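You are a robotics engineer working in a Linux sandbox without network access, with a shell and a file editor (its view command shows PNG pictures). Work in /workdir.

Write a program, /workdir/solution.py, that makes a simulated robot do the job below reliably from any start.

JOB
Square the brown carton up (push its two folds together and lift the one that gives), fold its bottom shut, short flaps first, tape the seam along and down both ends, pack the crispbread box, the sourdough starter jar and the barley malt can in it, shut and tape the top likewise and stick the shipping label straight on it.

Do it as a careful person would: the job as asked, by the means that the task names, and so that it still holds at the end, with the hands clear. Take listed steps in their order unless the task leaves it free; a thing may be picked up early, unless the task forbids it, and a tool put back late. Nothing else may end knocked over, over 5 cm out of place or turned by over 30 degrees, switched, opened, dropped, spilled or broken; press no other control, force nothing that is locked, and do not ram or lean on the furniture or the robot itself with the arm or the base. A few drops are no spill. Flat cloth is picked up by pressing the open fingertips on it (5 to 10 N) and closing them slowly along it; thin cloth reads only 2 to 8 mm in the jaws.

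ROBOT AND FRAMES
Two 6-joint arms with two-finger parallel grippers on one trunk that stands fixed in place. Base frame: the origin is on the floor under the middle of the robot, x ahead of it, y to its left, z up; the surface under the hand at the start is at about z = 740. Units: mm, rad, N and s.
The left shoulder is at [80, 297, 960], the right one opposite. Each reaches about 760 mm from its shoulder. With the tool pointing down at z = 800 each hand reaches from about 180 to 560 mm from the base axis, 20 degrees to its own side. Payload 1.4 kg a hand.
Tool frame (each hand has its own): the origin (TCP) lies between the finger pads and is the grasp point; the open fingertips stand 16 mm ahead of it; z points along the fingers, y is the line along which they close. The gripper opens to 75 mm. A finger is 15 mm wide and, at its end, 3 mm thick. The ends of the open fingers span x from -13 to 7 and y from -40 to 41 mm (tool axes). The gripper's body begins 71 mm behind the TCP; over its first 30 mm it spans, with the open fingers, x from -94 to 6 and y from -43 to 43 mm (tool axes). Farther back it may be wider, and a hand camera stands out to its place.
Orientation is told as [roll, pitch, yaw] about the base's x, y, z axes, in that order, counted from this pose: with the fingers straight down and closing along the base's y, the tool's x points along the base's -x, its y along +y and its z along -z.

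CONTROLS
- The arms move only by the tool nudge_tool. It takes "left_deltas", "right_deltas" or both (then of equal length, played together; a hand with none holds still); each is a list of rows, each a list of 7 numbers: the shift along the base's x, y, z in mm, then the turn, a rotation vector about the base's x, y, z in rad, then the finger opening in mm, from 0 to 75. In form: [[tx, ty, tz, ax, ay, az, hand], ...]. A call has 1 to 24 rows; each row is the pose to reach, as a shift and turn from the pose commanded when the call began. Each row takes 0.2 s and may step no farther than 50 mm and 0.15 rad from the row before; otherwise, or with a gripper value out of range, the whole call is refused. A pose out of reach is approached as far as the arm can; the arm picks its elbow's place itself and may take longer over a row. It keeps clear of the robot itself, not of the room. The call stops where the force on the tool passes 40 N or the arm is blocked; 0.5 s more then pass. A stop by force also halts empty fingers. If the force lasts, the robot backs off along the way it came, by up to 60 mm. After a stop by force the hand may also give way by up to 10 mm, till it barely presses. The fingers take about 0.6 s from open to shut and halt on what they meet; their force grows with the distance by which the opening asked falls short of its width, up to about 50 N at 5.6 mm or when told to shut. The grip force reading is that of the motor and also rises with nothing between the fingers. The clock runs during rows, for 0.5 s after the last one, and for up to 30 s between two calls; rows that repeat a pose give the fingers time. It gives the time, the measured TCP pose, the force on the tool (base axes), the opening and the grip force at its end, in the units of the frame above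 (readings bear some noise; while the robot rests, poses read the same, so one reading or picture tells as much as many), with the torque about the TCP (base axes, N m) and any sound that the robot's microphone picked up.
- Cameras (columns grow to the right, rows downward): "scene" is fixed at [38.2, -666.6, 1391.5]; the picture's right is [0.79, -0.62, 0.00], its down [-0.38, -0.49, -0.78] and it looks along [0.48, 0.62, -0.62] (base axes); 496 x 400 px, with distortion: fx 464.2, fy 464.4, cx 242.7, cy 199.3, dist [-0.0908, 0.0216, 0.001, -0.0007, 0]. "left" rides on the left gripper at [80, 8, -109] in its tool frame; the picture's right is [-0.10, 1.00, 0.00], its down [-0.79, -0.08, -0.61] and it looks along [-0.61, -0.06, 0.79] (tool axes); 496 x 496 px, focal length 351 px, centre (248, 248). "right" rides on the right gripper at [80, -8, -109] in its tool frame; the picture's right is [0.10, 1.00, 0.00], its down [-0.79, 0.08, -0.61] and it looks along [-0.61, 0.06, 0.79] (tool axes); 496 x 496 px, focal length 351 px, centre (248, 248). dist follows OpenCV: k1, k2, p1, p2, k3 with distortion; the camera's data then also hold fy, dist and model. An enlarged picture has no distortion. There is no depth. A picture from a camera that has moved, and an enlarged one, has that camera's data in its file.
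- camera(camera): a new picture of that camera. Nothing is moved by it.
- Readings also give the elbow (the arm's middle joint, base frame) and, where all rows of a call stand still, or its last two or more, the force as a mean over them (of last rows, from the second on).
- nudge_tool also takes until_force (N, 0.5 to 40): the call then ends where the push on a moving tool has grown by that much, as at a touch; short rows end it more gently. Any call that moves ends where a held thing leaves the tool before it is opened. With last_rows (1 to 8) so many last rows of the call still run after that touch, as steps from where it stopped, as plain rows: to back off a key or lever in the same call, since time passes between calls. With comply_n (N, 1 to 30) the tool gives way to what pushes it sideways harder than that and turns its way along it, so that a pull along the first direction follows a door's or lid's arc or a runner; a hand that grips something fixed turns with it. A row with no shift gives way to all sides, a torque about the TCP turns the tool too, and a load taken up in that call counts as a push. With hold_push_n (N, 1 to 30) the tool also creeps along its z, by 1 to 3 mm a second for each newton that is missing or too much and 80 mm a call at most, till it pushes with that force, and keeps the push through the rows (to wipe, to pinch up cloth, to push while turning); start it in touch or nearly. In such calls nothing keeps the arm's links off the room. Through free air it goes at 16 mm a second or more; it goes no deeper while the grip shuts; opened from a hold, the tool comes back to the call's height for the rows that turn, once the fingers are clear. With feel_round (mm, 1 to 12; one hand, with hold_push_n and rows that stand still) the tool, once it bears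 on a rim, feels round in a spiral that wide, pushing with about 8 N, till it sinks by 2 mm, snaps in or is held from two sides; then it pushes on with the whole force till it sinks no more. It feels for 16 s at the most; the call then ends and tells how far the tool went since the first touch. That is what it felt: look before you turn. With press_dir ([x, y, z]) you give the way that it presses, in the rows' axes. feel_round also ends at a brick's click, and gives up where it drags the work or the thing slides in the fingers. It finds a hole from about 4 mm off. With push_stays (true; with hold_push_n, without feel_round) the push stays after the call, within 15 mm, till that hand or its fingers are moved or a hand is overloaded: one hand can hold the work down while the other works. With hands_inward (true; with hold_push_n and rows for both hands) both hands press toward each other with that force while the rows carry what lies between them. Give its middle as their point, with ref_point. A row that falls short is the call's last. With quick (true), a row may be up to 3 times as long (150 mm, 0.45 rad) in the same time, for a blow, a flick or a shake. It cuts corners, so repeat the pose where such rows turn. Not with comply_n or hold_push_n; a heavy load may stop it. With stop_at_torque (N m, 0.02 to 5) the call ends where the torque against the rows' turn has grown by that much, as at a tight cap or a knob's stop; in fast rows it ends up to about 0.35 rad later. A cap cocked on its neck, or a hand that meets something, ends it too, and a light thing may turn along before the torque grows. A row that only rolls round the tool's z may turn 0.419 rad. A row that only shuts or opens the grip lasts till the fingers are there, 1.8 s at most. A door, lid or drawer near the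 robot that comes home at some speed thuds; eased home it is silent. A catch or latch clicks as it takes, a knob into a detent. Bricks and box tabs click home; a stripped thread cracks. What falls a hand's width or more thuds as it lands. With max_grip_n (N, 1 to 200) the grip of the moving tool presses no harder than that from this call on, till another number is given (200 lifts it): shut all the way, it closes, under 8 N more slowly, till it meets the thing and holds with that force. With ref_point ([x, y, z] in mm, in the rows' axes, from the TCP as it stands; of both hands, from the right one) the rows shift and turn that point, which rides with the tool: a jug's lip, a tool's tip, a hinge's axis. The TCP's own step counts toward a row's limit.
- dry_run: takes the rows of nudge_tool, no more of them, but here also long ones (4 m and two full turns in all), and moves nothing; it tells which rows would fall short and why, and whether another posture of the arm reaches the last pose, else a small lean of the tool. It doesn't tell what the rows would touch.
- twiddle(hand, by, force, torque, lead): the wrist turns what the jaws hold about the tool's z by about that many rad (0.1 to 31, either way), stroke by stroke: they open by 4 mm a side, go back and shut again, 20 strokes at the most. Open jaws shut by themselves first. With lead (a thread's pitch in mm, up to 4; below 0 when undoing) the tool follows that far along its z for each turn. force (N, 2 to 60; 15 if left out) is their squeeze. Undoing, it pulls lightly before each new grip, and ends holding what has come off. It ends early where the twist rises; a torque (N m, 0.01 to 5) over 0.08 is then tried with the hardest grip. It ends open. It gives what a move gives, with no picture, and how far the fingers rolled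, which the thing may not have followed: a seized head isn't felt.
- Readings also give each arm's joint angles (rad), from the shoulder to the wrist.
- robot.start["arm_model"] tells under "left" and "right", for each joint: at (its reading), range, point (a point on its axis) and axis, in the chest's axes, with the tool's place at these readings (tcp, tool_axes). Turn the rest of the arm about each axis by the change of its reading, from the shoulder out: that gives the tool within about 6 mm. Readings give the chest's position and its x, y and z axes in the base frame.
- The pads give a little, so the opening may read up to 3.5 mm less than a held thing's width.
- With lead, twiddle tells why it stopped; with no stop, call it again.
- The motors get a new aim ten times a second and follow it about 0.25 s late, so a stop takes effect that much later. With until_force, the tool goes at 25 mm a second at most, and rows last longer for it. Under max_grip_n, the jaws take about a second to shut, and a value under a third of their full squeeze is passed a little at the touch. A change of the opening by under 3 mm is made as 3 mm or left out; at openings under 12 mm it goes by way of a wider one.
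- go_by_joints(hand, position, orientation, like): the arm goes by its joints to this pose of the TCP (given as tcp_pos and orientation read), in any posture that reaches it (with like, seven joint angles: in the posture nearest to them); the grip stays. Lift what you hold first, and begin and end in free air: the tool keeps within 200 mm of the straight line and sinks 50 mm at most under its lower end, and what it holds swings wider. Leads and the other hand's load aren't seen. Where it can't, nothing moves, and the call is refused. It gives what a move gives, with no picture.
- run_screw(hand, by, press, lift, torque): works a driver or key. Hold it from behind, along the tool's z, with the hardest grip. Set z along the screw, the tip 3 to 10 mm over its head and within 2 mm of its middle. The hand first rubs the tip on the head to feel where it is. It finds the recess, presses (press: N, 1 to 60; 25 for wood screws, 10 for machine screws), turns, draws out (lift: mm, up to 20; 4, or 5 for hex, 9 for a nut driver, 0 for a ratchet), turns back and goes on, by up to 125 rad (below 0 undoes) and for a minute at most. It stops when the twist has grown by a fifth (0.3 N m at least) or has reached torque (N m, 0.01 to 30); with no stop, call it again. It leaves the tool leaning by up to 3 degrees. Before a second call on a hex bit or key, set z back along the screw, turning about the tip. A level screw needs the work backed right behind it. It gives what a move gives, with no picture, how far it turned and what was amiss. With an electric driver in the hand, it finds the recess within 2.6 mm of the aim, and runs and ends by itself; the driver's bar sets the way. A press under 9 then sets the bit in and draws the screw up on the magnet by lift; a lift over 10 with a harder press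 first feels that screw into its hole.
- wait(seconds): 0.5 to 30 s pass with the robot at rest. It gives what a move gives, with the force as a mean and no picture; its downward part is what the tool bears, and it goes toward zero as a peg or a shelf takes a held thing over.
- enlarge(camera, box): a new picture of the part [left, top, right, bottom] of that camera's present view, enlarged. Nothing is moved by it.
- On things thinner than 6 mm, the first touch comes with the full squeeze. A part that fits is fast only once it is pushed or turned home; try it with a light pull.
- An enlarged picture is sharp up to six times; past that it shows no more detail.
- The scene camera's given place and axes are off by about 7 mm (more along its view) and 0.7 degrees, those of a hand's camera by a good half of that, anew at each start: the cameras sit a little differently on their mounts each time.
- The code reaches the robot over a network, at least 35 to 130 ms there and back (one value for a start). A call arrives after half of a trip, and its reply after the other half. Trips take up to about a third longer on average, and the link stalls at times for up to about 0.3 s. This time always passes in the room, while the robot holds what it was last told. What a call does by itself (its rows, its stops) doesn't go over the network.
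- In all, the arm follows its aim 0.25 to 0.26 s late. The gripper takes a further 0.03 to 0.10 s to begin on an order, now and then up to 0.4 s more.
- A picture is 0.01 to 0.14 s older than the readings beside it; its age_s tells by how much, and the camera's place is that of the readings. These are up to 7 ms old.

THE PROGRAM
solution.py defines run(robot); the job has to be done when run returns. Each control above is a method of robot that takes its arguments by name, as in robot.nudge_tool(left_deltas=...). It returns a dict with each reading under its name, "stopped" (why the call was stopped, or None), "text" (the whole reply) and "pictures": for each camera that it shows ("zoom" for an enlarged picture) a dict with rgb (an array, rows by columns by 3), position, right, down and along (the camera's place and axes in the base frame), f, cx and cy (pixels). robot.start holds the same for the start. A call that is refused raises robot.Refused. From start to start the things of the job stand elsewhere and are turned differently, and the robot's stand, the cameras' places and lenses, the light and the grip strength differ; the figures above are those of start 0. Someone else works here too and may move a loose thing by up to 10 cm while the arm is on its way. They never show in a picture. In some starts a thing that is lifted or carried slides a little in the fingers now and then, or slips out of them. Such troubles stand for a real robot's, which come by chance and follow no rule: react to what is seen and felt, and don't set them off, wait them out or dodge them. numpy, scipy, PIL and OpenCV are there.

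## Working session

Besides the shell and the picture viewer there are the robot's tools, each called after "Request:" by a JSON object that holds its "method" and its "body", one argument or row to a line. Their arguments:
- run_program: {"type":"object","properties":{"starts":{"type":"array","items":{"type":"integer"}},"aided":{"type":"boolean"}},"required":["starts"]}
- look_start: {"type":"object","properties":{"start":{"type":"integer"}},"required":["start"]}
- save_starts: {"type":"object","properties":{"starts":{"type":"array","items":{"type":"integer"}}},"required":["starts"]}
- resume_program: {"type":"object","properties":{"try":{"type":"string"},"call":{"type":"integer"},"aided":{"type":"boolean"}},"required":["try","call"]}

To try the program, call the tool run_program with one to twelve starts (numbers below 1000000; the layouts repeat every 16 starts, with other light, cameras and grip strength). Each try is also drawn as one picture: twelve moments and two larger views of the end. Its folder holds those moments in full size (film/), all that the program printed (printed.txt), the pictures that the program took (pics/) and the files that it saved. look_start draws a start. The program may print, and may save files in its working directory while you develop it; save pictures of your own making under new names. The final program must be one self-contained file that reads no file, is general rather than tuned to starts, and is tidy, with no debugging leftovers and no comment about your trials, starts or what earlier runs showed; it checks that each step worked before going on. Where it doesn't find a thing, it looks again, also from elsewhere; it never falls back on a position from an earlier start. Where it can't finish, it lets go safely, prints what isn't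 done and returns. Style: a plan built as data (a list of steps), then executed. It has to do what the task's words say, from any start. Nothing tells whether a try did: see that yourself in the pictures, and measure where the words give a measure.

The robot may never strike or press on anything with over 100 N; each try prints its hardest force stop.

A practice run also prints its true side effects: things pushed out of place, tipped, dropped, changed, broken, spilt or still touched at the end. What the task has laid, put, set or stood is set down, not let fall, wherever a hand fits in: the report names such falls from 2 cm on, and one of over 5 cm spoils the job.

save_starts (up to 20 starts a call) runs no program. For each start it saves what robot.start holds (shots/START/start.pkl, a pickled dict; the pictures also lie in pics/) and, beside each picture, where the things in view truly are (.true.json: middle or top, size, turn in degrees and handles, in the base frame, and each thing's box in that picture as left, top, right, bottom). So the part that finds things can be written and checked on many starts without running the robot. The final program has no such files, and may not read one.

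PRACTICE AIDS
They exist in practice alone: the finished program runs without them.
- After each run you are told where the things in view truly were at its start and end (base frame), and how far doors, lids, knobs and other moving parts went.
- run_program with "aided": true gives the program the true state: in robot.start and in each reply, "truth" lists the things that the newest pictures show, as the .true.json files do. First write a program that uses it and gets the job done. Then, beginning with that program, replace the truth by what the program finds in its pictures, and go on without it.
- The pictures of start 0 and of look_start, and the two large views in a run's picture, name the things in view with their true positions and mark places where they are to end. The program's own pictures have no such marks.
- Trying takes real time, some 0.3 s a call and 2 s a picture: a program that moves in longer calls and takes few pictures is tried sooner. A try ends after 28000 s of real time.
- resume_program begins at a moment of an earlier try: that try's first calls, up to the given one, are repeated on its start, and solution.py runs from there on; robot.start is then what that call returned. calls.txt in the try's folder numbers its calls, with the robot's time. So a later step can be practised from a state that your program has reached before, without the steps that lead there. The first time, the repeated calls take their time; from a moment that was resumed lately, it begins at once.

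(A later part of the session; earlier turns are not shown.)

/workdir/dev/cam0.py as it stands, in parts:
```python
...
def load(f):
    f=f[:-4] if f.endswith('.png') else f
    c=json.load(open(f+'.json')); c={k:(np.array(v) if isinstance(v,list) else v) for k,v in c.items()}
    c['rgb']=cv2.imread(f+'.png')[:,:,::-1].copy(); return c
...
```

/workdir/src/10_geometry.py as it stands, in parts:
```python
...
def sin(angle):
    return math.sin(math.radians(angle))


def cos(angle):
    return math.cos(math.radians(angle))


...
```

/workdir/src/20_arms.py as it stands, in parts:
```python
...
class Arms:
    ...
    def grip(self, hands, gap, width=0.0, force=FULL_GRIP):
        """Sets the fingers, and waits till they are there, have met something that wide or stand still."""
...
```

```bash
cd /workdir; cat src/80_tape.py src/90_plan.py; cat dev/tail.py
```

```text
# ---------------------------------------------------------------- the tape gun

GUN_GRIP = {'right': Pose((-105, HANDLE_Y, 2), tool_axes(vec(sin(35), 0, -cos(35)), -X)),
            'left': Pose((-50, HANDLE_Y, 0), tool_axes(vec(sin(10), 0, cos(10)), X))}
HANDOVER = placed(vec(420, -140, 1110), turn(Y, 45) @ turn(X, 90), vec(-75, HANDLE_Y, 0))


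def hand_over(bench, giver):
    """The other hand takes the gun by its handle from the opposite side."""
    arms, taker = bench.arms, OTHER[giver]
    bench.go({giver: HANDOVER * bench.held[giver].pose.inv()}, pace=25)
    bench.go({taker: Way(backed_off(HANDOVER * GUN_GRIP[taker], 70), 60)})
    gun = bench.look_in_hand(giver, HANDS)
    grip = arms.pose(giver) * gun.pose * GUN_GRIP[taker]
    arms.run({taker: Way(backed_off(grip, 35), pace=15)}, {taker: Way(grip, pace=10, rest=1)})
    arms.settle(taker)
    arms.grip([taker], 0, GUN.width)
    if not bench.grips(taker, GUN):
        raise Trouble('the fingers have missed the tape gun')
    bench.hold(taker, gun, arms.pose(taker).inv() * arms.pose(giver) * gun.pose)
    bench.release(giver)
    arms.run({hand: Way(arms.aim(hand)) for hand in HANDS})
    arms.grip([giver], 60)
    arms.run({giver: Way(backed_off(arms.aim(giver), 70), pace=15)})


def pick_gun(bench):
    bench.go({'left': HOME['left']})
    take(bench, 'right', bench.things[GUN.name], GUN_GRIP['right'], 60)
    bench.lift('right', 25)
    bench.look_in_hand('right', ['right'])


def put_gun_back(bench):
    def astray():
        shift, angle = bench.things[GUN.name].pose.gap_to(home)
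        return shift > 25 or angle > 0.25

    if 'left' in bench.held:
        hand_over(bench, 'left')
        bench.go({'left': HOME['left']})
    home = bench.homes[GUN.name]
    if not bench.held and astray():
        pick_gun(bench)
    if bench.held:
        bench.go({'right': home.shifted(30 * Z) * bench.held['right'].pose.inv()}, pace=25)
        bench.go({'right': home.shifted(30 * Z) * bench.look_in_hand('right', ['right']).pose.inv()})
        set_down(bench, 'right', home, 60)
        bench.look(bench.things[GUN.name], ['right'])
    if astray():
        raise Trouble('the tape gun is not back in its place')


def fetch_gun(bench):
    """The right hand picks the gun up and gives it to the left one, once the carton stands ready."""
    if not at_site(bench):
        put_gun_back(bench)
        bring_round(bench)
    if not bench.held:
        pick_gun(bench)
    if 'right' in bench.held:
        hand_over(bench, 'right')


# The roller's middle is that far from the lid's middle when it is on an end wall, and that high when it is on the lid.
ON_END, ON_LID, TAIL = LONG / 2 + CARD + 12, 12.0, 46.0
GUN_TILT = ((-100, -20, 60, 100, ON_END, ON_END + 45), (-84, -96, -115, -127, -135, -122))


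class Stroke:
    """Runs the gun's roller up the far end, along the seam and down the near end, in the lid's axes.

    The arm gives so much that a hard-pressed roller would shoot round the edges, so it eases off there.
    """

    def __init__(self, bench):
        self.arms, self.lid, self.gun = bench.arms, bench.carton.lid(), bench.held['left'].pose
        self.torn = False

    def way(self, along, height, forward=0.0, downward=0.0, pace=8):
        R = self.lid.R @ turn(Y, -np.interp(along, *GUN_TILT)) @ turn(X, -90)
        return Way(placed(self.lid((along, 0, height)), R, ROLLER) * self.gun.inv(), None,
                   self.lid.R @ vec(forward, 0, -downward), self.gun(ROLLER), pace)

    def roll(self, *stations):
        """Takes the roller through the stations and tells how far along and how high it then is."""
        self.arms.run(*[{'left': self.way(*station)} for station in stations])
        return self.lid.inv()((self.arms.pose('left') * self.gun)(ROLLER))[::2]

    def begin(self):
        along, _ = self.roll((-ON_END - 14, -TAIL, 0, 0, 15), (-ON_END - 3, -TAIL, 0, 0, 4), (-ON_END, -TAIL, 5.5))
        if abs(along + ON_END) > 20:
            raise Trouble('the roller does not find the far end')
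        self.lid = self.lid * Pose((along + ON_END) * X)
        self.roll((-ON_END, -10, 5.5), (-ON_END - 2, -8), (-ON_END - 2, 8), (12 - ON_END, ON_LID + 9), (-101, ON_LID + 4, 0, 0, 4))
        if 'rip' not in self.arms.heard:
            raise Trouble('the tape does not take on the far end')
        if self.roll((-101, ON_LID, 0, 7), (-85, ON_LID, 0.8, 7))[0] < -105:
            raise Trouble('the roller does not come onto the lid')
        self.along_lid(-60, -28)

    def along_lid(self, *stations):
        along, height = self.roll(*[(along, ON_LID, 0.8, 7) for along in stations])
        if abs(along - stations[-1]) > 25 or abs(height - ON_LID) > 20:
            raise Trouble('the roller does not run along the lid')

    def finish(self):
        self.roll((103, ON_LID, 0.8, 5.5))
        for beyond in range(3, 25, 3):
            along, height = self.roll((ON_END + beyond, -14, 0, 0, 4))
            if along > ON_END:
                break
        else:
            raise Trouble('the roller does not come over the near edge')
        self.roll((ON_END + 4, min(height, -17), 0, 0, 4), (ON_END, min(height, -17), -5.5), (ON_END, -TAIL, -5.5))
        self.torn = 'snap' in self.arms.heard
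        self.roll((ON_END + 15, -TAIL), (ON_END + 40, 0, 0, 0, 15), (ON_END + 45, 75, 0, 0, 15))


def straddling(carton, height, gap, force=0.0, pace=5):
    """The Way that has the right hand's open fingertips on both long flaps."""
    lid = carton.lid()
    return {'right': Way(placed(lid((66, 0, height + 2)), down(lid.yaw + 180, 40)), gap, -force * Z, pace=pace)}


def pinning(carton, height, force=0.0, pace=10):
    """The Way that has the right hand's closed fingertips on the lid, beside the tape."""
    lid = carton.lid()
    return {'right': Way(placed(lid((-5, 58, height + 2)), down(lid.yaw + 158, 20, 40)), 0, -force * Z, pace=pace)}


def tape(bench):
    """The right hand keeps the flaps shut, and later the carton still, while the left one lays the tape."""
    arms = bench.arms
    approach(bench, lambda carton: [{**straddling(carton, 75, 66), 'left': Stroke(bench).way(-ON_END - 25, 50)}])
    bench.look_in_hand('left', ['right'])
    carton, stroke = bench.carton, Stroke(bench)
    arms.run(*[straddling(carton, *station) for station in ((42, 66, 0, 12), (25, 62, 8), (8, 54, 14), (0, 50, 22))])
    if arms.tip('right')[2] > carton.lid().p[2] + 12:
        raise Trouble('the flaps do not shut')
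    bench.put(carton.with_flaps(range(4), 90))
    arms.heard = ''
    stroke.begin()
    arms.run(straddling(carton, 0, 50), straddling(carton, 40, 50, pace=15))
    bench.go({'right': Way(HOME['right'], 0)})
    stroke.along_lid(20, 60, 92)
    bench.go(pinning(carton, 40))
    arms.run(pinning(carton, 6), pinning(carton, 0, 18, 4))
    stroke.finish()
    arms.run(pinning(carton, 0), pinning(carton, 40))
    bench.go({'right': HOME['right']})
    if stroke.torn:
        raise Trouble('the tape has torn on the way')


def check_tape(bench):
    """The flaps stay shut, and tape shows along the seam and down the near end, wherever these are in view."""
    carton = bench.inspect()

    def shades(view, strip):
        spots = [[(along, across, height) for across in (-12, -6, 6, 12)] for along, height in strip]
        return bench.eyes.shade([view], carton.lid()(spots), 'orange').mean(1)

    seam = np.fmax.reduce([shades(view, [(along, 1) for along in range(-90, 91, 10)]) for view in bench.sights])
    end = shades(bench.sights[-1], [(LONG / 2 + CARD, -drop) for drop in (15, 25, 35)])
    if carton.upper_flaps.min() < 80 or np.sum(seam < 0.5) > 2 or np.all(end < 0.4):
        raise Trouble('the seam is not taped from end to end')


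# ---------------------------------------------------------------- the plan

# A step that fails is tried again, beginning `back` steps before it.
Step = collections.namedtuple('Step', 'name action arguments back', defaults=({}, 0))
TRIES = 4


def taping(end):
    return [Step(f'fetch the tape gun for the {end}', fetch_gun),
            Step(f'tape the {end}', tape, back=1),
            Step(f'put the tape gun back after the {end}', put_gun_back),
            Step(f'check the tape on the {end}', check_tape, back=3)]


def clear_hands(bench):
    bench.go(HOME)


PLAN = [
    Step('find the things', survey),
    Step('clear a place for the carton', clear_place),
    Step('lay the carton ready', lay_ready),
    Step('square the carton up', square_up, back=1),
    Step('stand the carton bottom up', tumble, dict(end_up=BOTTOM), back=1),
    Step('fold the short bottom flaps', fold_short_flaps),
    Step('fold the long bottom flaps', fold_long_flaps),
    *taping('bottom'),
    Step('stand the carton upright', tumble, dict(end_up=TOP)),
    Step('pack the jar', pack, dict(good=JAR, hand='right', lean=42, entry=(69, 5, 0), place=(72, 15), cornered=True)),
    Step('pack the can', pack, dict(good=CAN, hand='right', lean=37, entry=(69, -24, 0), place=(56, -20))),
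    Step('pack the crispbread', pack, dict(good=CRISPBREAD, hand='left', lean=16, shift=-33, entry=(-18, 0, -90), place=(-4, 0))),
    Step('fold the top flaps', fold_top_flaps),
    *taping('top'),
    Step('lay the label on the carton', lay_label),
    Step('press the label down', press_label, back=1),
    Step('clear the hands', clear_hands),
]


def recover(bench):
    """After a mishap: frees the hands, and finds out where the carton is and what has slipped from the fingers."""
    arms = bench.arms
    for hand, thing in list(bench.held.items()):
        if thing.weight and not bench.grips(hand, thing):
            bench.release(hand)
            bench.lost[thing.name] = arms.tip(hand)
    arms.ease_off()
    for hand, thing in list(bench.held.items()):
        if thing.name in [good.name for good in GOODS]:
            carry_to(bench, hand, bench.homes[thing.name])
    if bench.ends is not None:
        bench.inspect()
    for name, place in list(bench.lost.items()):
        if name != GUN.name and is_in_carton(bench, RESTINGS[name][0], place):
            bench.packed.add(name)
        elif not bench.retrieve(name):
            raise Trouble(f'the {name} is not to be seen')
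        del bench.lost[name]


def carry_out(bench, plan, mishaps):
    """Works through the plan, and gives the steps that are not done."""
    number, failures, upset = 0, collections.Counter(), False
    while number < len(plan):
        step = plan[number]
        try:
            if upset:
                recover(bench)
            upset = False
            step.action(bench, **step.arguments)
            number += 1
        except mishaps as mishap:
            print(f'Could not {step.name}: {mishap}.')
            failures[number] += 1
            if failures[number] == TRIES:
                break
            number, upset = number - step.back * (not upset), True
    return plan[number:]


def run(robot):
    bench, mishaps = Bench(robot), (Trouble, robot.Refused, ValueError)
    left = carry_out(bench, PLAN, mishaps)
    if left:
        can_tidy = GUN.name in bench.homes and LABEL.name not in [thing.name for thing in bench.held.values()]
        for action in (recover, *[put_gun_back] * can_tidy, clear_hands):
            with contextlib.suppress(*mishaps):
                action(bench)
        print('Not done:', '; '.join(step.name for step in left))
    else:
        print('The carton is packed, taped and labelled.')


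# ================================================================ DEV ONLY
import pickle, sys, time, glob, os, traceback
np.set_printoptions(precision=1, suppress=True, linewidth=170)
sys.modules.setdefault(__name__, sys.modules.get(__name__) or type(sys)(__name__))
class Dev:
    trace = False; least = (9,); n = 0; truth = {}; seen = set(); log = []; t0 = time.time(); arms = None
def f1(v): return '[' + ' '.join('%.1f' % x for x in np.ravel(v)) + ']'
def note(r):
    Dev.seen = set()
    for t in r.get('truth') or []:
        k = t['name'].replace('brown carton ', ''); Dev.truth[k] = t; Dev.seen.add(k)
_call = Arms.call
def call(self, control, **kw):
    Dev.arms = self
    r = _call(self, control, **kw); Dev.n += 1; note(r)
    if Dev.trace and control == 'nudge_tool':
        T = true_carton(); tips = [T[0].inv()(self.tip(h)) for h in HANDS] if T else []
        print(f'[{Dev.n}]', ' '.join(f'{h[0]} {f1(self.tip(h))} Fy {self.force(h)[1]:.1f}' for h in HANDS), '| on', *map(f1, tips), 'fold %.0f' % T[1] if T else '', 'ex%s ey%s' % tuple((100 * T[0].R[:, k]).round().astype(int) for k in (0, 1)) if T else '')
    for l in r['text'].split('\n'):
        if control not in ('camera', 'enlarge') and l.strip() and not l.startswith(('clock', 'left_', 'right_', 'chest', 'right joints allow', 'left joints allow', 'truth', 'stops so')): print(f'  [{Dev.n}] >>', l[:170])
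    return r
Arms.call = call
_rows = Arms.rows_for
def rows_for(self, steps):
    for h in HANDS:
        rooms = [self.joints(h, s[h].pose) for s in steps if h in s]
        if rooms: q, r = min(rooms, key=lambda a: a[1]); Dev.least = min(Dev.least, (r, h[0], int(np.argmin(np.minimum(q - JOINT_RANGE[:, 0], JOINT_RANGE[:, 1] - q))) + 1 if np.min(np.minimum(q - JOINT_RANGE[:, 0], JOINT_RANGE[:, 1] - q)) < r + 1e-6 else 0))
        if rooms and min(r for _, r in rooms) < 0.0: q, r = min(rooms, key=lambda a: a[1]); print(f'  !! {h} room {r:.2f} q', ' '.join('%.2f' % x for x in q))
    return _rows(self, steps)
Arms.rows_for = rows_for
class Pick(pickle.Pickler):
    def reducer_override(self, o):
        return NotImplemented
    def persistent_id(self, o):
        if isinstance(o, type) and o.__name__ in globals() and globals()[o.__name__] is o and o.__module__ == __name__: return o.__name__
        if Dev.arms is not None and o is Dev.arms.robot: return 'ROBOT'
class Unpick(pickle.Unpickler):
    def persistent_load(self, k): return Dev.robot if k == 'ROBOT' else globals()[k]
def dump(o, path):
    with open(path, 'wb') as f: Pick(f).dump(o)
def undump(path):
    return Unpick(open(path, 'rb')).load()
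def view_state(self):
    d = dict(self.__dict__); d['maps'] = {}; d['rgb'] = np.round(self.rgb - 4).clip(0, 255).astype(np.uint8); return d
def view_set(self, d):
    self.__dict__.update(d); self.rgb = self.rgb.astype(np.float32) + 4
View.__getstate__ = view_state; View.__setstate__ = view_set
def show(tag='', hands=HANDS):
    a = Dev.arms
    for h in hands:
        m = a.pose(h); g = a.aim(h)
        print(f"[{Dev.n}] {tag} {h[0]} tip={f1(m(TIP))} e={f1(m.p - g.p)} eR={f1(np.degrees(rotvec(m.R @ g.R.T)))} F={f1(a.force(h))} gap={a.opening(h)}")
def true_carton():
    t = Dev.truth; k = [k for k in ('back wall', 'left wall', 'right wall') if k in Dev.seen]
    if not k: return None
    ey = -unit(t[k[0]]['axis']); ex = None
    for f, sg in (('back bottom flap', 1), ('front bottom flap', -1), ('back top flap', -1), ('front top flap', 1)):
        if f in Dev.seen: ex = sg * unit(t[f]['axis'])
    if ex is None: return None
    ex = unit(ex - ey * (ex @ ey)); R = np.column_stack([ex, ey, np.cross(ex, ey)])
    a = t[k[0]]['now'] if k[0] != 'back wall' else 180 - t[k[0]]['now']
    off = {'back wall': vec(75 * cos(a), 0, 75 * sin(a) + 1.75), 'left wall': vec(-110 - 1.75 * sin(a), 0, 1.75 * cos(a)), 'right wall': vec(110 + 1.75 * sin(a), 0, -1.75 * cos(a))}[k[0]]
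    return Pose(vec(*t[k[0]]['centre']) - R @ off, R), a
def box(tag=''):
    t = Dev.truth; T = true_carton()
    s = ' '.join(f"{''.join(w[0] for w in k.split())}={t[k]['now']:.0f}{'' if k in Dev.seen else '?'}" for k in sorted(t) if 'now' in t[k] and 'flap' in k and abs(t[k]['now']) > 3)
    print(f"[{Dev.n}] {tag} true", (f"{f1(T[0].p)} ex{(T[0].R[:,0]*100).round().astype(int)} ey{(T[0].R[:,1]*100).round().astype(int)} yaw {T[0].yaw:.1f} fold {T[1]:.0f}" if T else '-'), s)
def true_of(name):
    for k, t in Dev.truth.items():
        if name in k and 'goal' not in k and 'centre' in t: return f"{t['centre']} y{t.get('yaw')} t{t.get('tilt')}{'' if k in Dev.seen else '(old)'}"
def draw(thing, views, errors):
    out = []
    for v in views:
        im = np.ascontiguousarray((v.rgb - 4).clip(0, 255).astype(np.uint8)); e = v.eye(errors)
        for th in (thing if isinstance(thing, list) else [thing]):
            o = Outline(v, e, th.parts(), 4.0)
            for p in o.uv:
                if 0 <= p[0] < im.shape[1] and 0 <= p[1] < im.shape[0]: cv2.circle(im, (int(p[0]), int(p[1])), 1, (0, 255, 0), -1)
        s = 496 / max(im.shape[:2]); im = cv2.resize(im, None, fx=s, fy=s); c = np.zeros((496, 496, 3), np.uint8); c[:im.shape[0], :im.shape[1]] = im[:496, :496]; out.append(c)
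    return out
def sheet(ims, path='/workdir/tmp/a.png', cols=4, scale=1.0):
    cols = min(cols, len(ims)); ims = ims + [0 * ims[0]] * (-len(ims) % cols)
    W = np.vstack([np.hstack(ims[i:i + cols]) for i in range(0, len(ims), cols)])
    cv2.imwrite(path, cv2.resize(W, None, fx=scale, fy=scale, interpolation=cv2.INTER_AREA)[:, :, ::-1])
def begin(robot):
    sys.stdout = open('log.txt', 'w', buffering=1); Dev.robot = robot; Dev.t0 = time.time(); note(robot.start)
Dev.split = False; Dev.sheets = True; Dev.mock = False
def truth_line(th):
    if th.name == 'carton':
        T = true_carton(); s = f"carton {f1(th.pose.p)} yaw {th.pose.yaw:.1f} fold {th.fold:.0f} flaps {th.flaps.round().astype(int).tolist()}"
        if T: s += f" | err {f1(th.pose.p - T[0].p)} {np.degrees(th.pose.gap_to(T[0])[1]):.1f}deg fold {T[1]:.0f} " + ' '.join(f"{''.join(w[0] for w in k.split()[:2])}={t['now']:.0f}{'' if k in Dev.seen else '?'}" for k, t in sorted(Dev.truth.items()) if 'now' in t and 'flap' in k and abs(t['now']) > 3)
        return s
    k = {'tape gun': 'red tape gun', 'label feeder': 'shipping label'}.get(th.name, th.name); t = Dev.truth.get(k)
    return f"{th.name} {f1(th.pose.p)} yaw {th.pose.yaw:.1f}" + (f" | err {f1(th.pose.p - t['centre'])} yaw {t.get('yaw')} tilt {t.get('tilt')}{'' if k in Dev.seen else ' (old)'}" if t else '')
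_measure = Bench.measure
def measure(self, thing, views, *a, **k):
    r = _measure(self, thing, views, *a, **k)
    print(f'[{Dev.n}] see', (truth_line(r) + f' m={r.match:.2f} moved {r.pose.gap_to(thing.pose)[0]:.0f}') if r else f'{thing.name} NOT FOUND; expected ' + truth_line(thing))
    if thing.name == 'carton' and self.packed and Dev.truth and self.carton.upper_flaps.max() < 20 and not Dev.mock: goods(self)
    if Dev.sheets: sheet(draw(r or thing, views, self.arms.errors), f'see{Dev.n:03d}.jpg', scale=0.8)
    for h, th in self.held.items():
        if th.name in Dev.seen: print('   held', truth_line(th.moved(self.arms.pose(h) * th.pose)), 'my tilt %.0f' % np.degrees(np.arccos((self.arms.pose(h) * th.pose).R[2, 2])))
    return r
Bench.measure = measure
_find = Bench.find
def find(self, thing, views):
    r = _find(self, thing, views)
    if not Dev.mock and (r is None or r.match < 0.6):
        print(f'[{Dev.n}] find', thing.name, r and 'm=%.2f' % r.match); self.arms.reply = {a: b for a, b in self.arms.reply.items() if a != 'pictures'}
        dump((self, thing, views), f'find{Dev.n:03d}_{thing.name.split()[-1]}.pkl')
    return r
Bench.find = find
_lih = Bench.look_in_hand
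def look_in_hand(self, hand, cameras):
    before = self.held[hand].pose; fit = self.eyes.fit; got = []
    def spy(thing, views, *a, **k): r = fit(thing, views, *a, **k); got.append((r, thing, views)); return r
    self.eyes.fit = spy
    try: r = _lih(self, hand, cameras)
    finally: del self.eyes.fit
    w = r.moved(self.arms.pose(hand) * r.pose); ms = [round(g[0].match, 2) if g[0] else 0 for g in got]; got = got[int(np.argmax(ms))]; print('   fits', ms)
    print(f'[{Dev.n}] in {hand}', truth_line(w), 'my tilt %.1f' % np.degrees(np.arccos(w.pose.R[2, 2])), 'grip at', f1(r.pose.inv().p), 'change', f1(r.pose.p - before.p), f1(np.degrees(rotvec(r.pose.R @ before.R.T))), 'm=%.2f doubt %s' % (got[0].match, f1(got[0].doubt)) if got[0] else 'NOT FOUND', 'gap', self.arms.opening(hand))
    if Dev.sheets: sheet(draw(w, got[2], self.arms.errors), f'see{Dev.n:03d}.jpg', scale=0.8)
    return r
Bench.look_in_hand = look_in_hand
_run = Arms.run
def run_stages(self, *stages, **k):
    contact = any(norm(w.force) > 0 for s in stages for w in s.values())
    if Dev.split and contact and len(stages) > 1:
        for s in stages: _run(self, s, **k); show('', list(s)); box(true_of('tape gun') if 'left' in s and self.load['left'].weight > 4 else '')
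    else:
        try: _run(self, *stages, **k)
        finally:
            if not Dev.mock and (contact or Dev.split or len(stages) < 4): show('', [h for h in HANDS if any(h in s for s in stages)])
Arms.run = run_stages
def refresh(bench):
    for proto in (GUN, FEEDER, *GOODS):
        for th in [*bench.things.values(), *bench.held.values()]:
            if th.name == proto.name and np.allclose(th.high, proto.high) and th.period == proto.period: th.__dict__.update(proto.__dict__, pose=th.pose)
    if not hasattr(bench, 'landings'): bench.landings = []
    bench.eyes.things = bench.things; bench.lost = {}
    if not hasattr(bench.arms, 'most_grip'): bench.arms.most_grip = dict.fromkeys(HANDS, 200)
    if not hasattr(bench, 'homes'):
        bench.homes = {GUN.name: bench.gun_home}; bench.lost = set(); bench.packed = set(bench.packed); bench.sights = []; bench.landing = None
def dev_plan(robot, resume=None, stop=99, plan=None, first=None):
    """resume=(run, pickle name); first = plan index to begin at"""
    begin(robot); plan = list(plan or PLAN); first = first or 0
    if resume:
        bench, Dev.n, Dev.truth = undump(glob.glob(f'/workdir/runs/{resume[0]}*/step{resume[1]}.pkl')[0]); Dev.arms = bench.arms
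        refresh(bench)
        if not first and plan == list(PLAN): first = int(str(resume[1]).split('_')[0])
    else: bench = Bench(robot); Dev.arms = bench.arms
    began, times = [], collections.Counter()
    def mark(k, name):
        bench.arms.reply = {a: b for a, b in bench.arms.reply.items() if a != 'pictures'}
        sights, bench.sights = bench.sights, []
        dump((bench, Dev.n, Dev.truth), f'step{k}{"_%d" % times[k] if times[k] else ""}.pkl'); times[k] += 1; bench.sights = sights
        print(f"== step {k} after call {Dev.n} clock {bench.arms.reply['clock']} real {time.time() - Dev.t0:.0f}", name)
    def wrapped(k, step):
        def action(b, **kw):
            if k < first and not began: return
            began.append(k); mark(k, step.name)
            try: step.action(b, **kw)
            except Exception as e:
                print('TROUBLE', k, repr(e)[:150], ' < '.join(f'{f.name}:{f.lineno}' for f in traceback.extract_tb(e.__traceback__)[:0:-1])); box(); raise
            if Dev.least[0] < 0.12: print('   least room step', k, '%.2f %s J%d' % Dev.least)
            Dev.least = (9,)
            if step.action is survey:
                print('edge', bench.edge, 'ends', f1(bench.ends))
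                for th in bench.things.values(): print('  ', truth_line(th), 'm=%.2f' % th.match)
        return step._replace(action=action)
    try: left = carry_out(bench, [wrapped(k, s) for k, s in enumerate(plan[:stop])], (Trouble, robot.Refused, ValueError))
    except Exception: print('Error', traceback.format_exc()[-900:]); left = ['crash']
    mark(min(stop, len(plan)) if not left else 99, 'END' + (' FAILED' if left else ''))
    return bench
_recover = recover
def recover(bench):
    print(f'== recover after call {Dev.n}'); _recover(bench); print('   recovered; held', {h: t.name for h, t in bench.held.items()}, 'packed', bench.packed)
_check_tape = check_tape
def tape_log(bench):
    carton = bench.carton
    strip = [(along, 1) for along in range(-100, 101, 20)] + [(LONG / 2 + CARD, -drop) for drop in (15, 25, 35)]
    for name, acr in (('on', (-12, -6, 6, 12)), ('off', (-55, -48, 48, 55))):
        spots = carton.lid()(np.array([[(along, across, height) for across in acr] for along, height in strip]))
        for v in bench.sights: print('   tape', name, v.camera, (100 * np.nan_to_num(bench.eyes.shade([v], spots, 'orange')).mean(1)).astype(int))
def check_tape(bench):
    try: _check_tape(bench)
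    except Trouble as e:
        print('TROUBLE (ignored)', e)
    tape_log(bench)
PLAN = [s._replace(action=check_tape) if s.action is _check_tape else s for s in PLAN]
def goods(b):
    T = true_carton(); F = b.carton.moved(T[0]).floor() if T else b.carton.floor()
    for g in GOODS:
        t = Dev.truth.get(g.name)
        if t and g.name in b.packed: print('    goods', g.name, f1(F.inv()(vec(*t['centre']))), true_of(g.name))
def tell(b):
    sheet(sum([draw(b.carton, [b.eyes.hand_view(h)], b.arms.errors) for h in HANDS], []) + draw(b.carton, [b.eyes.scene_view(b.carton.pose.p, 400)], b.arms.errors), f'see{Dev.n:03d}.jpg', scale=0.8)
    goods(b); box()
TELL = Step('tell', tell); SPLIT = Step('split', lambda b: setattr(Dev, 'split', True)); UNSPLIT = Step('unsplit', lambda b: setattr(Dev, 'split', False))
def go_on(robot, run, k, steps): return dev_plan(robot, resume=(run, k), plan=[TELL] * 50 + list(steps), first=50)
def snap(b, cam, point, width, name):
    """an enlarged picture round a point"""
    a = b.arms
    if cam == 'scene': v = b.eyes.scene_view(point, width)
    else:
        v = b.eyes.hand_view(cam)
        if width:
            uv, d = v.pixels(v.eye(a.errors), point); s = min(496, v.focal * width / float(d)); c = np.clip(uv - s / 2, 0, 496 - s)
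            v = View(a, cam, a.call('enlarge', camera=cam, box=[int(k) for k in (*c, *(c + s))])['pictures']['zoom'], b.eyes.whites)
    cv2.imwrite(f'snap{Dev.n:03d}_{name}.png', (v.rgb - 4).clip(0, 255).astype(np.uint8)[:, :, ::-1]); return v
def lab(tag=''):
    t = Dev.truth['shipping label']; print(f'[{Dev.n}] {tag} label', {k: v for k, v in t.items() if k not in ('name', 'box')}, 'shipping label' in Dev.seen, 'feeder', true_of('label feeder'), Dev.arms.heard); Dev.arms.heard = ''
```

```bash
cd /workdir; cat src/50_bench.py; cat runs/096_start26/printed.txt | head -40
```

```text
# ---------------------------------------------------------------- the work bench

LOOKOUT = {hand: Pose((330, 290 * SIDE[hand], 1035), down(-3 * SIDE[hand], 20)) for hand in HANDS}
# Postures (x, y, z, yaw, lean, side, as for the left hand) from which the cameras show the arms' errors.
POSTURES = ((400, 150, 1020, -25, 16, 0), (430, 140, 900, -85, 5, 0), (440, 170, 930, 20, 5, -40),
            (330, 110, 880, -35, 35, 0), (470, 150, 900, -110, -5, 25))


def mirrored(x, y, z, yaw, lean, side):
    return {hand: Pose((x, y * s, z), down(yaw * s, lean, side * s)) for hand, s in SIDE.items()}


def best_fit(fits):
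    return max(filter(None, fits), key=lambda fit: fit.match, default=None)


class Bench:
    """What is known of the table and the things on it, with the means to look at them and to get about."""

    def __init__(self, robot):
        self.arms, self.things = Arms(robot), {}
        self.eyes = Eyes(self.arms, self.things)
        self.edge = self.ends = self.site = self.flat_site = None
        self.held, self.homes, self.lost, self.packed = {}, {}, {}, set()
        self.sights, self.landings = [], []

    @property
    def carton(self):
        return self.things['carton']

    @property
    def free(self):
        return [hand for hand in HANDS if hand not in self.held]

    def put(self, thing):
        self.things[thing.name] = thing
        return thing

    def hold(self, hand, thing, pose):
        """The hand has the thing at about that pose in tool axes, centred and squared by the jaws."""
        self.things.pop(thing.name, None)
        if not thing.round_one:
            across = pose.R[:, 1] * np.sign(pose.R[1, 1])
            pose = Pose(R=from_rotvec(np.cross(across, Y))) * pose
        pose = pose.shifted(-pose(thing.grip_y * Y)[1] * Y)
        middle = pose(20 * X if thing.name == GUN.name else 0 * X)
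        if hand not in self.held:
            self.arms.goal[hand] = Way(self.arms.aim(hand), None, -thing.weight * Z, middle)
        self.held[hand] = thing.moved(pose)
        self.arms.load[hand] = Load(thing.weight, middle, np.column_stack([pose(thing.balls[:, :3]), thing.balls[:, 3]]))

    def release(self, hand, pose=None):
        thing, way, load = self.held.pop(hand), self.arms.goal[hand], self.arms.load[hand]
        self.arms.goal[hand] = Way(way.pose, None, way.force + load.weight * Z, load.middle)
        self.arms.load[hand] = Load()
        if pose is not None:
            self.put(thing.moved(pose))

    def grips(self, hand, thing):
        return abs(self.arms.opening(hand) + 1.5 - thing.width) < 7

    def check_grip(self, hand):
        if not self.grips(hand, self.held[hand]):
            raise Trouble(f'the {self.held[hand].name} has left the fingers')

    def look_in_hand(self, hand, cameras):
        """Measures how the held thing lies between the jaws."""
        self.check_grip(hand)
        thing, tool = self.held[hand], self.arms.pose(hand)
        views = self.views(thing.between(tool), cameras)
        guesses = [thing.moved(Pose(R=turn(Y, angle)) * thing.pose).between(tool) for angle in (0, -10, 10)]
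        found = best_fit(self.eyes.fit(guess, views, (16, 12, 8, 5, 3, 2), learn=False) for guess in guesses)
        if found:
            self.hold(hand, thing, tool.inv() * found.pose)
        return self.held[hand]

    def lift(self, hand, height):
        """Takes up the weight, and then raises the hand."""
        pose = self.arms.aim(hand)
        for rise in (3, height):
            self.arms.run({hand: Way(pose.shifted(rise * Z), pace=8)})

    def blocks(self, without=()):
        """The table, what stands beside and behind it, and the things on it."""
        if self.ends is None:
            room = (((150, -900, 0), (1200, 900, 830)), ((0, 450, 0), (1200, 900, 2000)),
                    ((0, -900, 0), (1200, -450, 920)), ((620, -900, 0), (1200, 900, 1200)))
            return [block(Pose(), *corners) for corners in room]
        right, left = self.ends
        room = (((self.edge - 10, -900, 0), (1200, 900, TABLE - 10)), ((0, left + 110, 0), (1200, 1200, 2000)),
                ((0, -1200, 0), (1200, right - 100, 910)))
        leaflet = block(Pose((max(630, self.edge + 370), 0, TABLE), turn(Y, 26)), (0, -270, -100), (300, 380, 320))
        return [block(Pose(), *corners) for corners in room] + [leaflet] + \
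            [part for name, thing in self.things.items() if name not in without for part in thing.blocks()]

    def ease(self, stages, without=()):
        """The least free distance (mm) that these stages leave, a joint near its end counting as little."""
        router, in_joints, in_room = Router(self.arms, self.blocks(without)), 60.0, 60.0
        for stage in stages:
            joints = {hand: joints_for(hand, way.pose)[0] for hand, way in stage.items()}
            for hand, q in joints.items():
                room, other = self.arms.room(hand, stage[hand].pose), joints.get(OTHER[hand])
                in_joints = min(in_joints, 150 * room - 5)
                if room > 0:
                    in_room = min(in_room, router.clearance(hand, q, other, stage[hand].gap))
        return float(min(in_joints, in_room, in_joints + in_room - 15))

    def go(self, targets, pace=45.0):
        """Brings hands through free air to their targets, each a pose or a Way. Fingers shut first and open last."""
        arms = self.arms
        arms.regain()
        ways = {hand: target if isinstance(target, Way) else Way(target) for hand, target in targets.items()}
        for idle in set(HANDS) - set(ways) - set(self.held):
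            joints = {hand: joints_for(hand, ways.get(hand, arms.goal[hand]).pose)[0] for hand in HANDS}
            if not arms.goal[idle].force.any() and Router(arms, []).between(joints) < 22:
                ways[idle] = Way(HOME[idle])
        arms.trim.update({hand: np.zeros(6) for hand in ways})
        shutting = {hand: Way(arms.aim(hand), way.gap, rest=2) for hand, way in ways.items()
                    if way.gap is not None and way.gap < arms.gap[hand] - 3}
        if shutting:
            arms.run(shutting)
        stages = Router(arms, self.blocks()).stages({hand: way.pose for hand, way in ways.items()}, pace)
        arms.run(*stages, {hand: Way(way.pose, way.gap, rest=1) for hand, way in ways.items()})

    def watching(self, hands, point, distance):
        """A free stage in which the hands' cameras have a point well in view."""
        def choices(hand):
            for rise, swing in itertools.product((50, 40, 62), (20, 0, 40, -20, -40)):
                yaw = bearing(point - FOOT[hand]) - swing * SIDE[hand]
                R = down(yaw, 70 - rise)
                eye = point + distance * (sin(rise) * Z - cos(rise) * heading(yaw))
                yield Way(Pose(eye - R @ vec(80, 0, -109), R), 75)

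        best = [sorted(choices(hand), key=lambda way: -min(30.0, self.ease([{hand: way}])))[:6] for hand in hands]
        return max((dict(zip(hands, ways)) for ways in itertools.product(*best)),
                   key=lambda stage: min(30.0, self.ease([stage])))

    def views(self, thing, hands):
        views = [self.eyes.hand_view(hand) for hand in hands]
        return views + [self.eyes.scene_view(thing.pose.p, 150 + thing.girth / 2.5)]

    def find(self, thing, views):
        """The thing wherever on the table these views show it, or None."""
        taken = [other.block() for name, other in self.things.items() if name != thing.name]
        taken.append(block(Pose(), (0, -900, 0), ((self.edge or 300) + 10, 900, 1000)))
        quarters = np.array_split(np.arange(0, thing.period or 1, 7.5) - thing.period / 2, thing.period // 90 or 1)
        best = None
        for patch in self.eyes.patches(thing, views, taken):
            guesses = [self.eyes.search(patch, views[:7], min(100.0, thing.girth / 7), turns, 9) for turns in quarters]
            best = best_fit([best] + [self.eyes.fit(guess, views, (20, 14, 10, 7, 5, 3, 2), learn=False) for guess in guesses])
            if best and best.match > 0.65:
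                break
        return best

    def locate(self, thing, views):
        """The thing where it was expected or near there, or None."""
        found = self.eyes.fit(thing, views, learn=False)
        if found is None or found.match < 0.65:
            turns = np.arange(-40, 41, 8) if thing.period else [0]
            other = self.eyes.fit(self.eyes.search(thing, views, 126, turns, 9), views, learn=False)
            if other and (found is None or other.match > found.match + 0.05):
                found = other
        return found

    def measure(self, thing, views, rivals=None):
        """Locates a thing and learns from it. Where it fits poorly, its rivals are tried too."""
        found = self.locate(thing, views)
        if rivals and (found is None or found.match < 0.85):
            other = best_fit(self.locate(rival, views) for rival in rivals(found or thing))
            if other and (found is None or other.match > found.match + 0.05):
                found = other
        return found and self.eyes.fit(found, views, (3, 2))

    def overviews(self):
        """Views of the whole table, from one place after another."""
        for poses in (LOOKOUT, mirrored(*POSTURES[0]), HOME):
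            self.go({hand: Way(poses[hand], 75) for hand in self.free})
            yield [self.eyes.hand_view(hand) for hand in self.free] + [self.eyes.scene_view(vec(480, 0, TABLE), 1100)]

    def look(self, thing, hands=HANDS, rivals=None):
        """Measures a thing from where the hands are; if that fails, they look from elsewhere and come back."""
        stations = {hand: self.arms.goal[hand] for hand in self.free}
        for went, views in enumerate(itertools.chain([self.views(thing, hands)], self.overviews())):
            found = self.measure(thing, views, rivals) or self.find(thing, views)
            if found:
                self.sights = views
                self.put(found)
                if went and found.pose.gap_to(thing.pose)[0] < 15:
                    self.go(stations)
                return found
        raise Trouble(f'the {thing.name} is not to be seen')

    def inspect(self, expected=None):
        """The free hands stand back and measure the carton, in whatever state it is."""
        carton = self.put(expected or self.carton)
        self.go(self.watching(self.free, carton.pose.p, 330))
        return self.look(carton, self.free, lambda found: found.rivals() + self.landings)

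    def retrieve(self, name):
        """Looks for a thing that has slipped from the fingers, however it has come to lie."""
        for views in self.overviews():
            found = best_fit(self.find(resting, views) for resting in RESTINGS[name])
            if found:
                return self.put(found)
        return None


def calibrate(bench, views):
    """Finds the flat carton, and from it the errors of the arms and cameras."""
    arms, eyes, reaches = bench.arms, bench.eyes, (35, 25, 18, 12, 8, 5, 3, 2, 2)
    slots = np.array([(-35, side * y, 4.5) for side in (1, -1) for y in range(60, 120, 5)])
    for guess in list(eyes.patches(Carton().posed(), views[:5], [])):
        arms.errors, arms.doubt = first_errors()
        carton = eyes.fit(eyes.search(guess, views[2:5], 96, np.arange(0, 180, 6), 12), views, reaches)
        if carton and carton.match > 0.65:
            poses = [carton.pose.turned(Z, angle) for angle in (0, 180)]
            carton = carton.posed(min(poses, key=lambda pose: np.nanmean(eyes.shade(views, pose(slots), 'light'))))
            arms.errors, arms.doubt = first_errors()
            return eyes.fit(carton, views, reaches) or carton
    raise Trouble('the flat carton is not to be seen')


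def survey(bench):
    """Finds everything on the table, and the errors of the arms and cameras."""
    eyes, views = bench.eyes, []
    bench.things.clear()
    bench.ends = None
    for poses in (LOOKOUT, HOME, *[mirrored(*posture) for posture in POSTURES]):
        bench.go({hand: Way(pose, 75) for hand, pose in poses.items()})
        views += [eyes.hand_view(hand) for hand in HANDS]
        if poses is HOME:
            views.append(eyes.scene_view(vec(480, 0, TABLE), 1100))
    bench.go(HOME)
    bench.put(calibrate(bench, views))
    lines = np.array([[(x, y, TABLE) for y in range(-400, 400, 10)] for x in range(170, 420, 5)])
    light = np.array([eyes.shade([view], lines, 'light') for view in views])
    steps = np.nanmean(np.abs(light[:, 2:] - light[:, :-2]).clip(0, 0.1), (0, 2))
    bench.edge = float(lines[1 + np.nanargmax(steps), 0, 0])
    for thing in (GUN, FEEDER, *GOODS):
        found = bench.find(thing, views)
        if found is None:
            raise Trouble(f'the {thing.name} is not to be seen')
        views.append(eyes.scene_view(found.pose.p, 150 + thing.girth / 4))
        bench.put(eyes.fit(found, views, (5, 3, 2)) or found)
    sides = np.concatenate([thing.footprint()[:, 1] for thing in bench.things.values()])
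    bench.ends = sides.min(), sides.max()
    bench.site = vec(max(450.0, bench.edge + 95), 0, TABLE)
    bench.homes[GUN.name] = bench.things[GUN.name].pose
```

```bash
cd /workdir; cat runs/096_start26/log.txt | head -40; cat src/60_goods.py; sed -n 1,212p src/40_things.py | grep -n -i -A28 'HANDLE_Y ='
```

```text
load 1 cmd [9.0 16.0 -2.7] at [0.7 0.9] dq [0, -2, 0] F [-2.6 1.3 1.8] dt 0.8 None
load 1 cmd [18.0 32.0 -5.4] at [1.1 2.3] dq [-2, -2, 0] F [-3.0 1.3 -1.7] dt 0.8 None
load 1 cmd [27.0 48.0 -8.1] at [1.3 3.1] dq [-3, -2, 0] F [-4.9 1.2 -3.3] dt 0.7 None
load 1 cmd [36.0 64.0 -10.8] at [2.3 4.2] dq [-5, -2, -4] F [-2.6 0.7 -3.9] dt 0.8 None
up 1 cmd [36.0 72.0 -10.8] at [2.6 4.8] dq [-7, -4, -2] F [-2.9 0.2 -5.4] dt 0.8 None
up 1 cmd [36.0 80.0 -10.8] at [4.0 7.0] dq [-7, -7, 0] F [-2.4 0.8 -7.1] dt 0.8 None
up 1 cmd [36.0 88.0 -10.8] at [1.0 5.1] dq [-3, -21, 31] F [0.8 -0.5 -0.2] dt 1.3 stopped in row 1 (right hand): the arm was blocked; the commanded pose is now the measured one


# ---------------------------------------------------------------- taking and setting down

HOVER = 45.0


def backed_off(pose, distance=HOVER):
    return pose.shifted(-distance * pose.R[:, 2])


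def hand_for(thing):
    return 'left' if thing.pose.p[1] > 0 else 'right'


def grips_on(thing, leans):
    """Tool poses, in the thing's axes, that take it by its top."""
    yaws, shifts = (range(0, 360, 20), (0,)) if thing.round_one else ((0, 180), (0, -22))
    return [Pose(shift * heading(yaw) + (thing.high[2] - 20) * Z, down(yaw, lean))
            for lean in leans for yaw in yaws for shift in shifts]


def grip_ease(bench, hand, thing, grip):
    pose = thing.pose * grip
    return bench.ease([{hand: Way(pose, 75)}, {hand: Way(backed_off(pose), 75)}], without=[thing.name])


def take(bench, hand, thing, grip, gap=75.0):
    """Closes the hand on a thing, after a last look from just above it. Where someone has moved it, it has a new home."""
    arms, expected = bench.arms, thing.pose
    for _ in range(4):
        bench.go({hand: Way(backed_off(thing.pose * grip), gap)})
        seen = bench.look(thing, [hand])
        moved, thing = (seen.pose * grip).gap_to(backed_off(arms.aim(hand), -HOVER)), seen
        if moved[0] < 12 and moved[1] < 0.15:
            break
    else:
        raise Trouble(f'the {thing.name} does not stay put')
    if grip_ease(bench, hand, thing, grip) < -8 and thing.name != GUN.name:
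        raise Trouble(f'there is no room for the fingers at the {thing.name}')
    pose = thing.pose * grip
    arms.run({hand: Way(backed_off(pose, HOVER - 12), pace=12)}, {hand: Way(pose, pace=10, rest=1)})
    arms.settle(hand)
    arms.grip([hand], 0, thing.width, thing.squeeze)
    if not bench.grips(hand, thing):
        raise Trouble(f'the fingers have missed the {thing.name}')
    if thing.name != GUN.name or thing.pose.gap_to(expected)[0] > 20:
        bench.homes[thing.name] = thing.pose
    bench.hold(hand, thing, arms.pose(hand).inv() * thing.pose)


def set_down(bench, hand, pose, gap=75.0, away=None):
    """Lowers what the hand holds from just above that pose, opens the fingers and draws them away."""
    arms, thing = bench.arms, bench.held[hand]
    tool = pose * thing.pose.inv()
    arms.run({hand: Way(tool.shifted(9 * Z), pace=8)},
             {hand: Way(tool, force=-(1.5 + thing.weight) * Z, at=thing.pose.p, pace=4, rest=2)})
    if arms.tip(hand)[2] > arms.aim(hand)(TIP)[2] + 25:
        raise Trouble(f'the {thing.name} does not go down')
    bench.check_grip(hand)
    bench.release(hand, pose)
    arms.run({hand: Way(tool, gap)})
    arms.grip([hand], gap)
    arms.run({hand: Way(backed_off(tool, HOVER + 10) if away is None else tool.shifted(away), pace=12)})


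def carry_to(bench, hand, pose):
    """Sets what the hand holds down at that pose on the table."""
    thing = bench.held[hand]
    bench.go({hand: pose.shifted(22 * Z) * thing.pose.inv()}, pace=25)
    set_down(bench, hand, pose)
    bench.look((thing.kind.moved(pose) if pose.R[2, 2] > 0.9 else thing.moved(pose)), [hand])


def move_aside(bench, thing, spot):
    """Stands a good upright on that spot."""
    hand = hand_for(thing)
    yaws = range(0, 360, 40) if thing.round_one or not thing.upright else bearing(spot - FOOT[hand]) + vec(0, 180)
    goals = [lying(*level(spot, TABLE - thing.low[2]), yaw) for yaw in yaws]
    grips = grips_on(thing, (5, 20) if thing.upright else (42, 52, 62))
    grips = sorted(grips, key=lambda grip: -min(25.0, grip_ease(bench, hand, thing, grip)))[:8]
    grip, goal = max(itertools.product(grips, goals), key=lambda pair: min(
        grip_ease(bench, hand, thing, pair[0]), grip_ease(bench, hand, thing.moved(pair[1]), pair[0]), 25.0)
        - 3 * pair[1].gap_to(thing.pose)[1])
    take(bench, hand, thing, grip)
    bench.lift(hand, 22)
    carry_to(bench, hand, goal)


def clear_place(bench):
    """Chooses where to square the carton up, and moves the goods out of the way of that work."""
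    def rehearsal(site):
        stages, carton, track = [], bench.carton, [bench.carton]
        while not lies_ready(carton, site):
            moves, cartons = flat_shift(bench.arms, carton, site)
            stages, carton, track = stages + moves, cartons[-1], track + cartons
        return stages + squaring(carton), track

    def merit(site):
        stages, track = rehearsal(site)
        rim = np.vstack([carton.footprint() for carton in track[3:]] + [level(site, TABLE + 5)])
        free = [off_block(rim, 0, *bench.things[name].block()) for name in (GUN.name, FEEDER.name)]
        free.append(bench.ease(stages, without=['carton'] + [good.name for good in GOODS]) + 10)
        return min(*free, 20.0) - 0.02 * abs(site[1] + 30)

    bench.flat_site = max((bench.site + y * Y for y in range(-110, 51, 20)), key=merit)
    stages, track = rehearsal(bench.flat_site)
    stages.append({'right': Way(bench.homes[GUN.name] * GUN_GRIP['right'], 50)})
    balls = np.vstack([np.column_stack([way.pose(on_tool[:, :3]), on_tool[:, 3]]) for stage in stages
                       for hand, way in stage.items() for on_tool in [hand_balls(hand, 40)]])
    swept = [carton.block() for carton in track] + [block(Pose(bench.site), (-200, -220, 0), (200, 260, 200))]

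    def freedom(thing, spots):
        others = [other.block() for name, other in bench.things.items() if name not in (thing.name, 'carton')]
        middles, radii = spots[:, None] + thing.balls[:, :3] @ thing.pose.R.T, thing.balls[:, 3]
        return np.min([off_balls(middles, radii, balls[:, :3], balls[:, 3])]
                      + [off_block(middles, radii, *part) for part in swept], 0), \
            np.min([off_block(middles, radii, *part) for part in others], 0)

    for good in sorted(GOODS, key=lambda good: -abs(bench.things[good.name].pose.p[1])):
        thing = bench.things[good.name]
        hand, now = hand_for(thing), freedom(thing, thing.pose.p[None])[0][0]
        if now > 15:
            continue
        spots = np.array([(x, y, thing.pose.p[2]) for x in np.arange(bench.edge + thing.high[0] + 15, 540, 10)
                          for y in np.arange(bench.ends[0] + 25, bench.ends[1] - 20, 10) if y * SIDE[hand] > 0])
        work, neighbours = freedom(thing.moved(Pose(thing.pose.p)), spots)
        merits = np.minimum(np.minimum(work, 45), neighbours - 5) - 0.03 * np.linalg.norm(spots - thing.pose.p, axis=1)
        if work[np.argmax(merits)] > now + 10:
            move_aside(bench, thing, spots[np.argmax(merits)])
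```

```bash
cd /workdir; python3 - <<'E'
import json,glob,math
for i in range(16):
    fs=glob.glob(f'shots/{i}/**/*scene*.true.json',recursive=True)
    d=json.load(open(fs[0]))
    if isinstance(d,dict): d=d.get('things',d)
    s=''
    for t in d:
        if t['name'] in('red tape gun','sourdough starter jar','barley malt can'):
            c=t['centre']; s+=f" {t['name'][:6]} {c} y{t.get('yaw')}"
            if 'gun' in t['name']:
                a=math.radians(t['yaw']); g=(c[0]-105*math.cos(a)+18.3*math.sin(a),c[1]-105*math.sin(a)-18.3*math.cos(a)); s+=f" grip({g[0]:.0f},{g[1]:.0f}) r={math.hypot(g[0]-60,g[1]+300):.0f}"
    print(i,s)
E
```

```text
0  sourdo [312.0, -244.0, 776.0] y-141.0 barley [451.0, -431.0, 775.0] y-88.0
1  sourdo [366.0, -210.0, 776.0] y36.0 barley [324.0, -418.0, 775.0] y-119.0
2  sourdo [389.0, -239.0, 776.0] y128.0 barley [314.0, -437.0, 775.0] y-77.0
3  sourdo [387.0, -283.0, 776.0] y-125.0 barley [420.0, -404.0, 775.0] y-34.0
4  sourdo [333.0, -216.0, 776.0] y-179.0 barley [304.0, -420.0, 775.0] y76.0
5  sourdo [368.0, -205.0, 776.0] y147.0 barley [381.0, -303.0, 775.0] y63.0
6  sourdo [394.0, -393.0, 776.0] y-170.0 barley [493.0, -347.0, 775.0] y-90.0
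7  sourdo [379.0, -444.0, 776.0] y-20.0 barley [421.0, -314.0, 775.0] y77.0
8  sourdo [450.0, -228.0, 776.0] y-179.0 barley [320.0, -235.0, 775.0] y-104.0
9  sourdo [375.0, -225.0, 776.0] y55.0 barley [377.0, -396.0, 775.0] y-156.0
10  sourdo [494.0, -192.0, 776.0] y125.0 barley [506.0, -285.0, 775.0] y-123.0
11  sourdo [426.0, -380.0, 776.0] y-8.0 barley [475.0, -271.0, 775.0] y-49.0
12  sourdo [349.0, -284.0, 776.0] y-136.0 barley [321.0, -429.0, 775.0] y161.0
13  sourdo [301.0, -286.0, 776.0] y-79.0 barley [341.0, -203.0, 775.0] y-29.0
14  sourdo [423.0, -490.0, 776.0] y-91.0 barley [426.0, -266.0, 775.0] y50.0 red ta [675.0, -354.0, 769.0] y4.0 grip(572,-380) r=518
15  sourdo [436.0, -206.0, 776.0] y-59.0 barley [430.0, -399.0, 775.0] y-1.0
```

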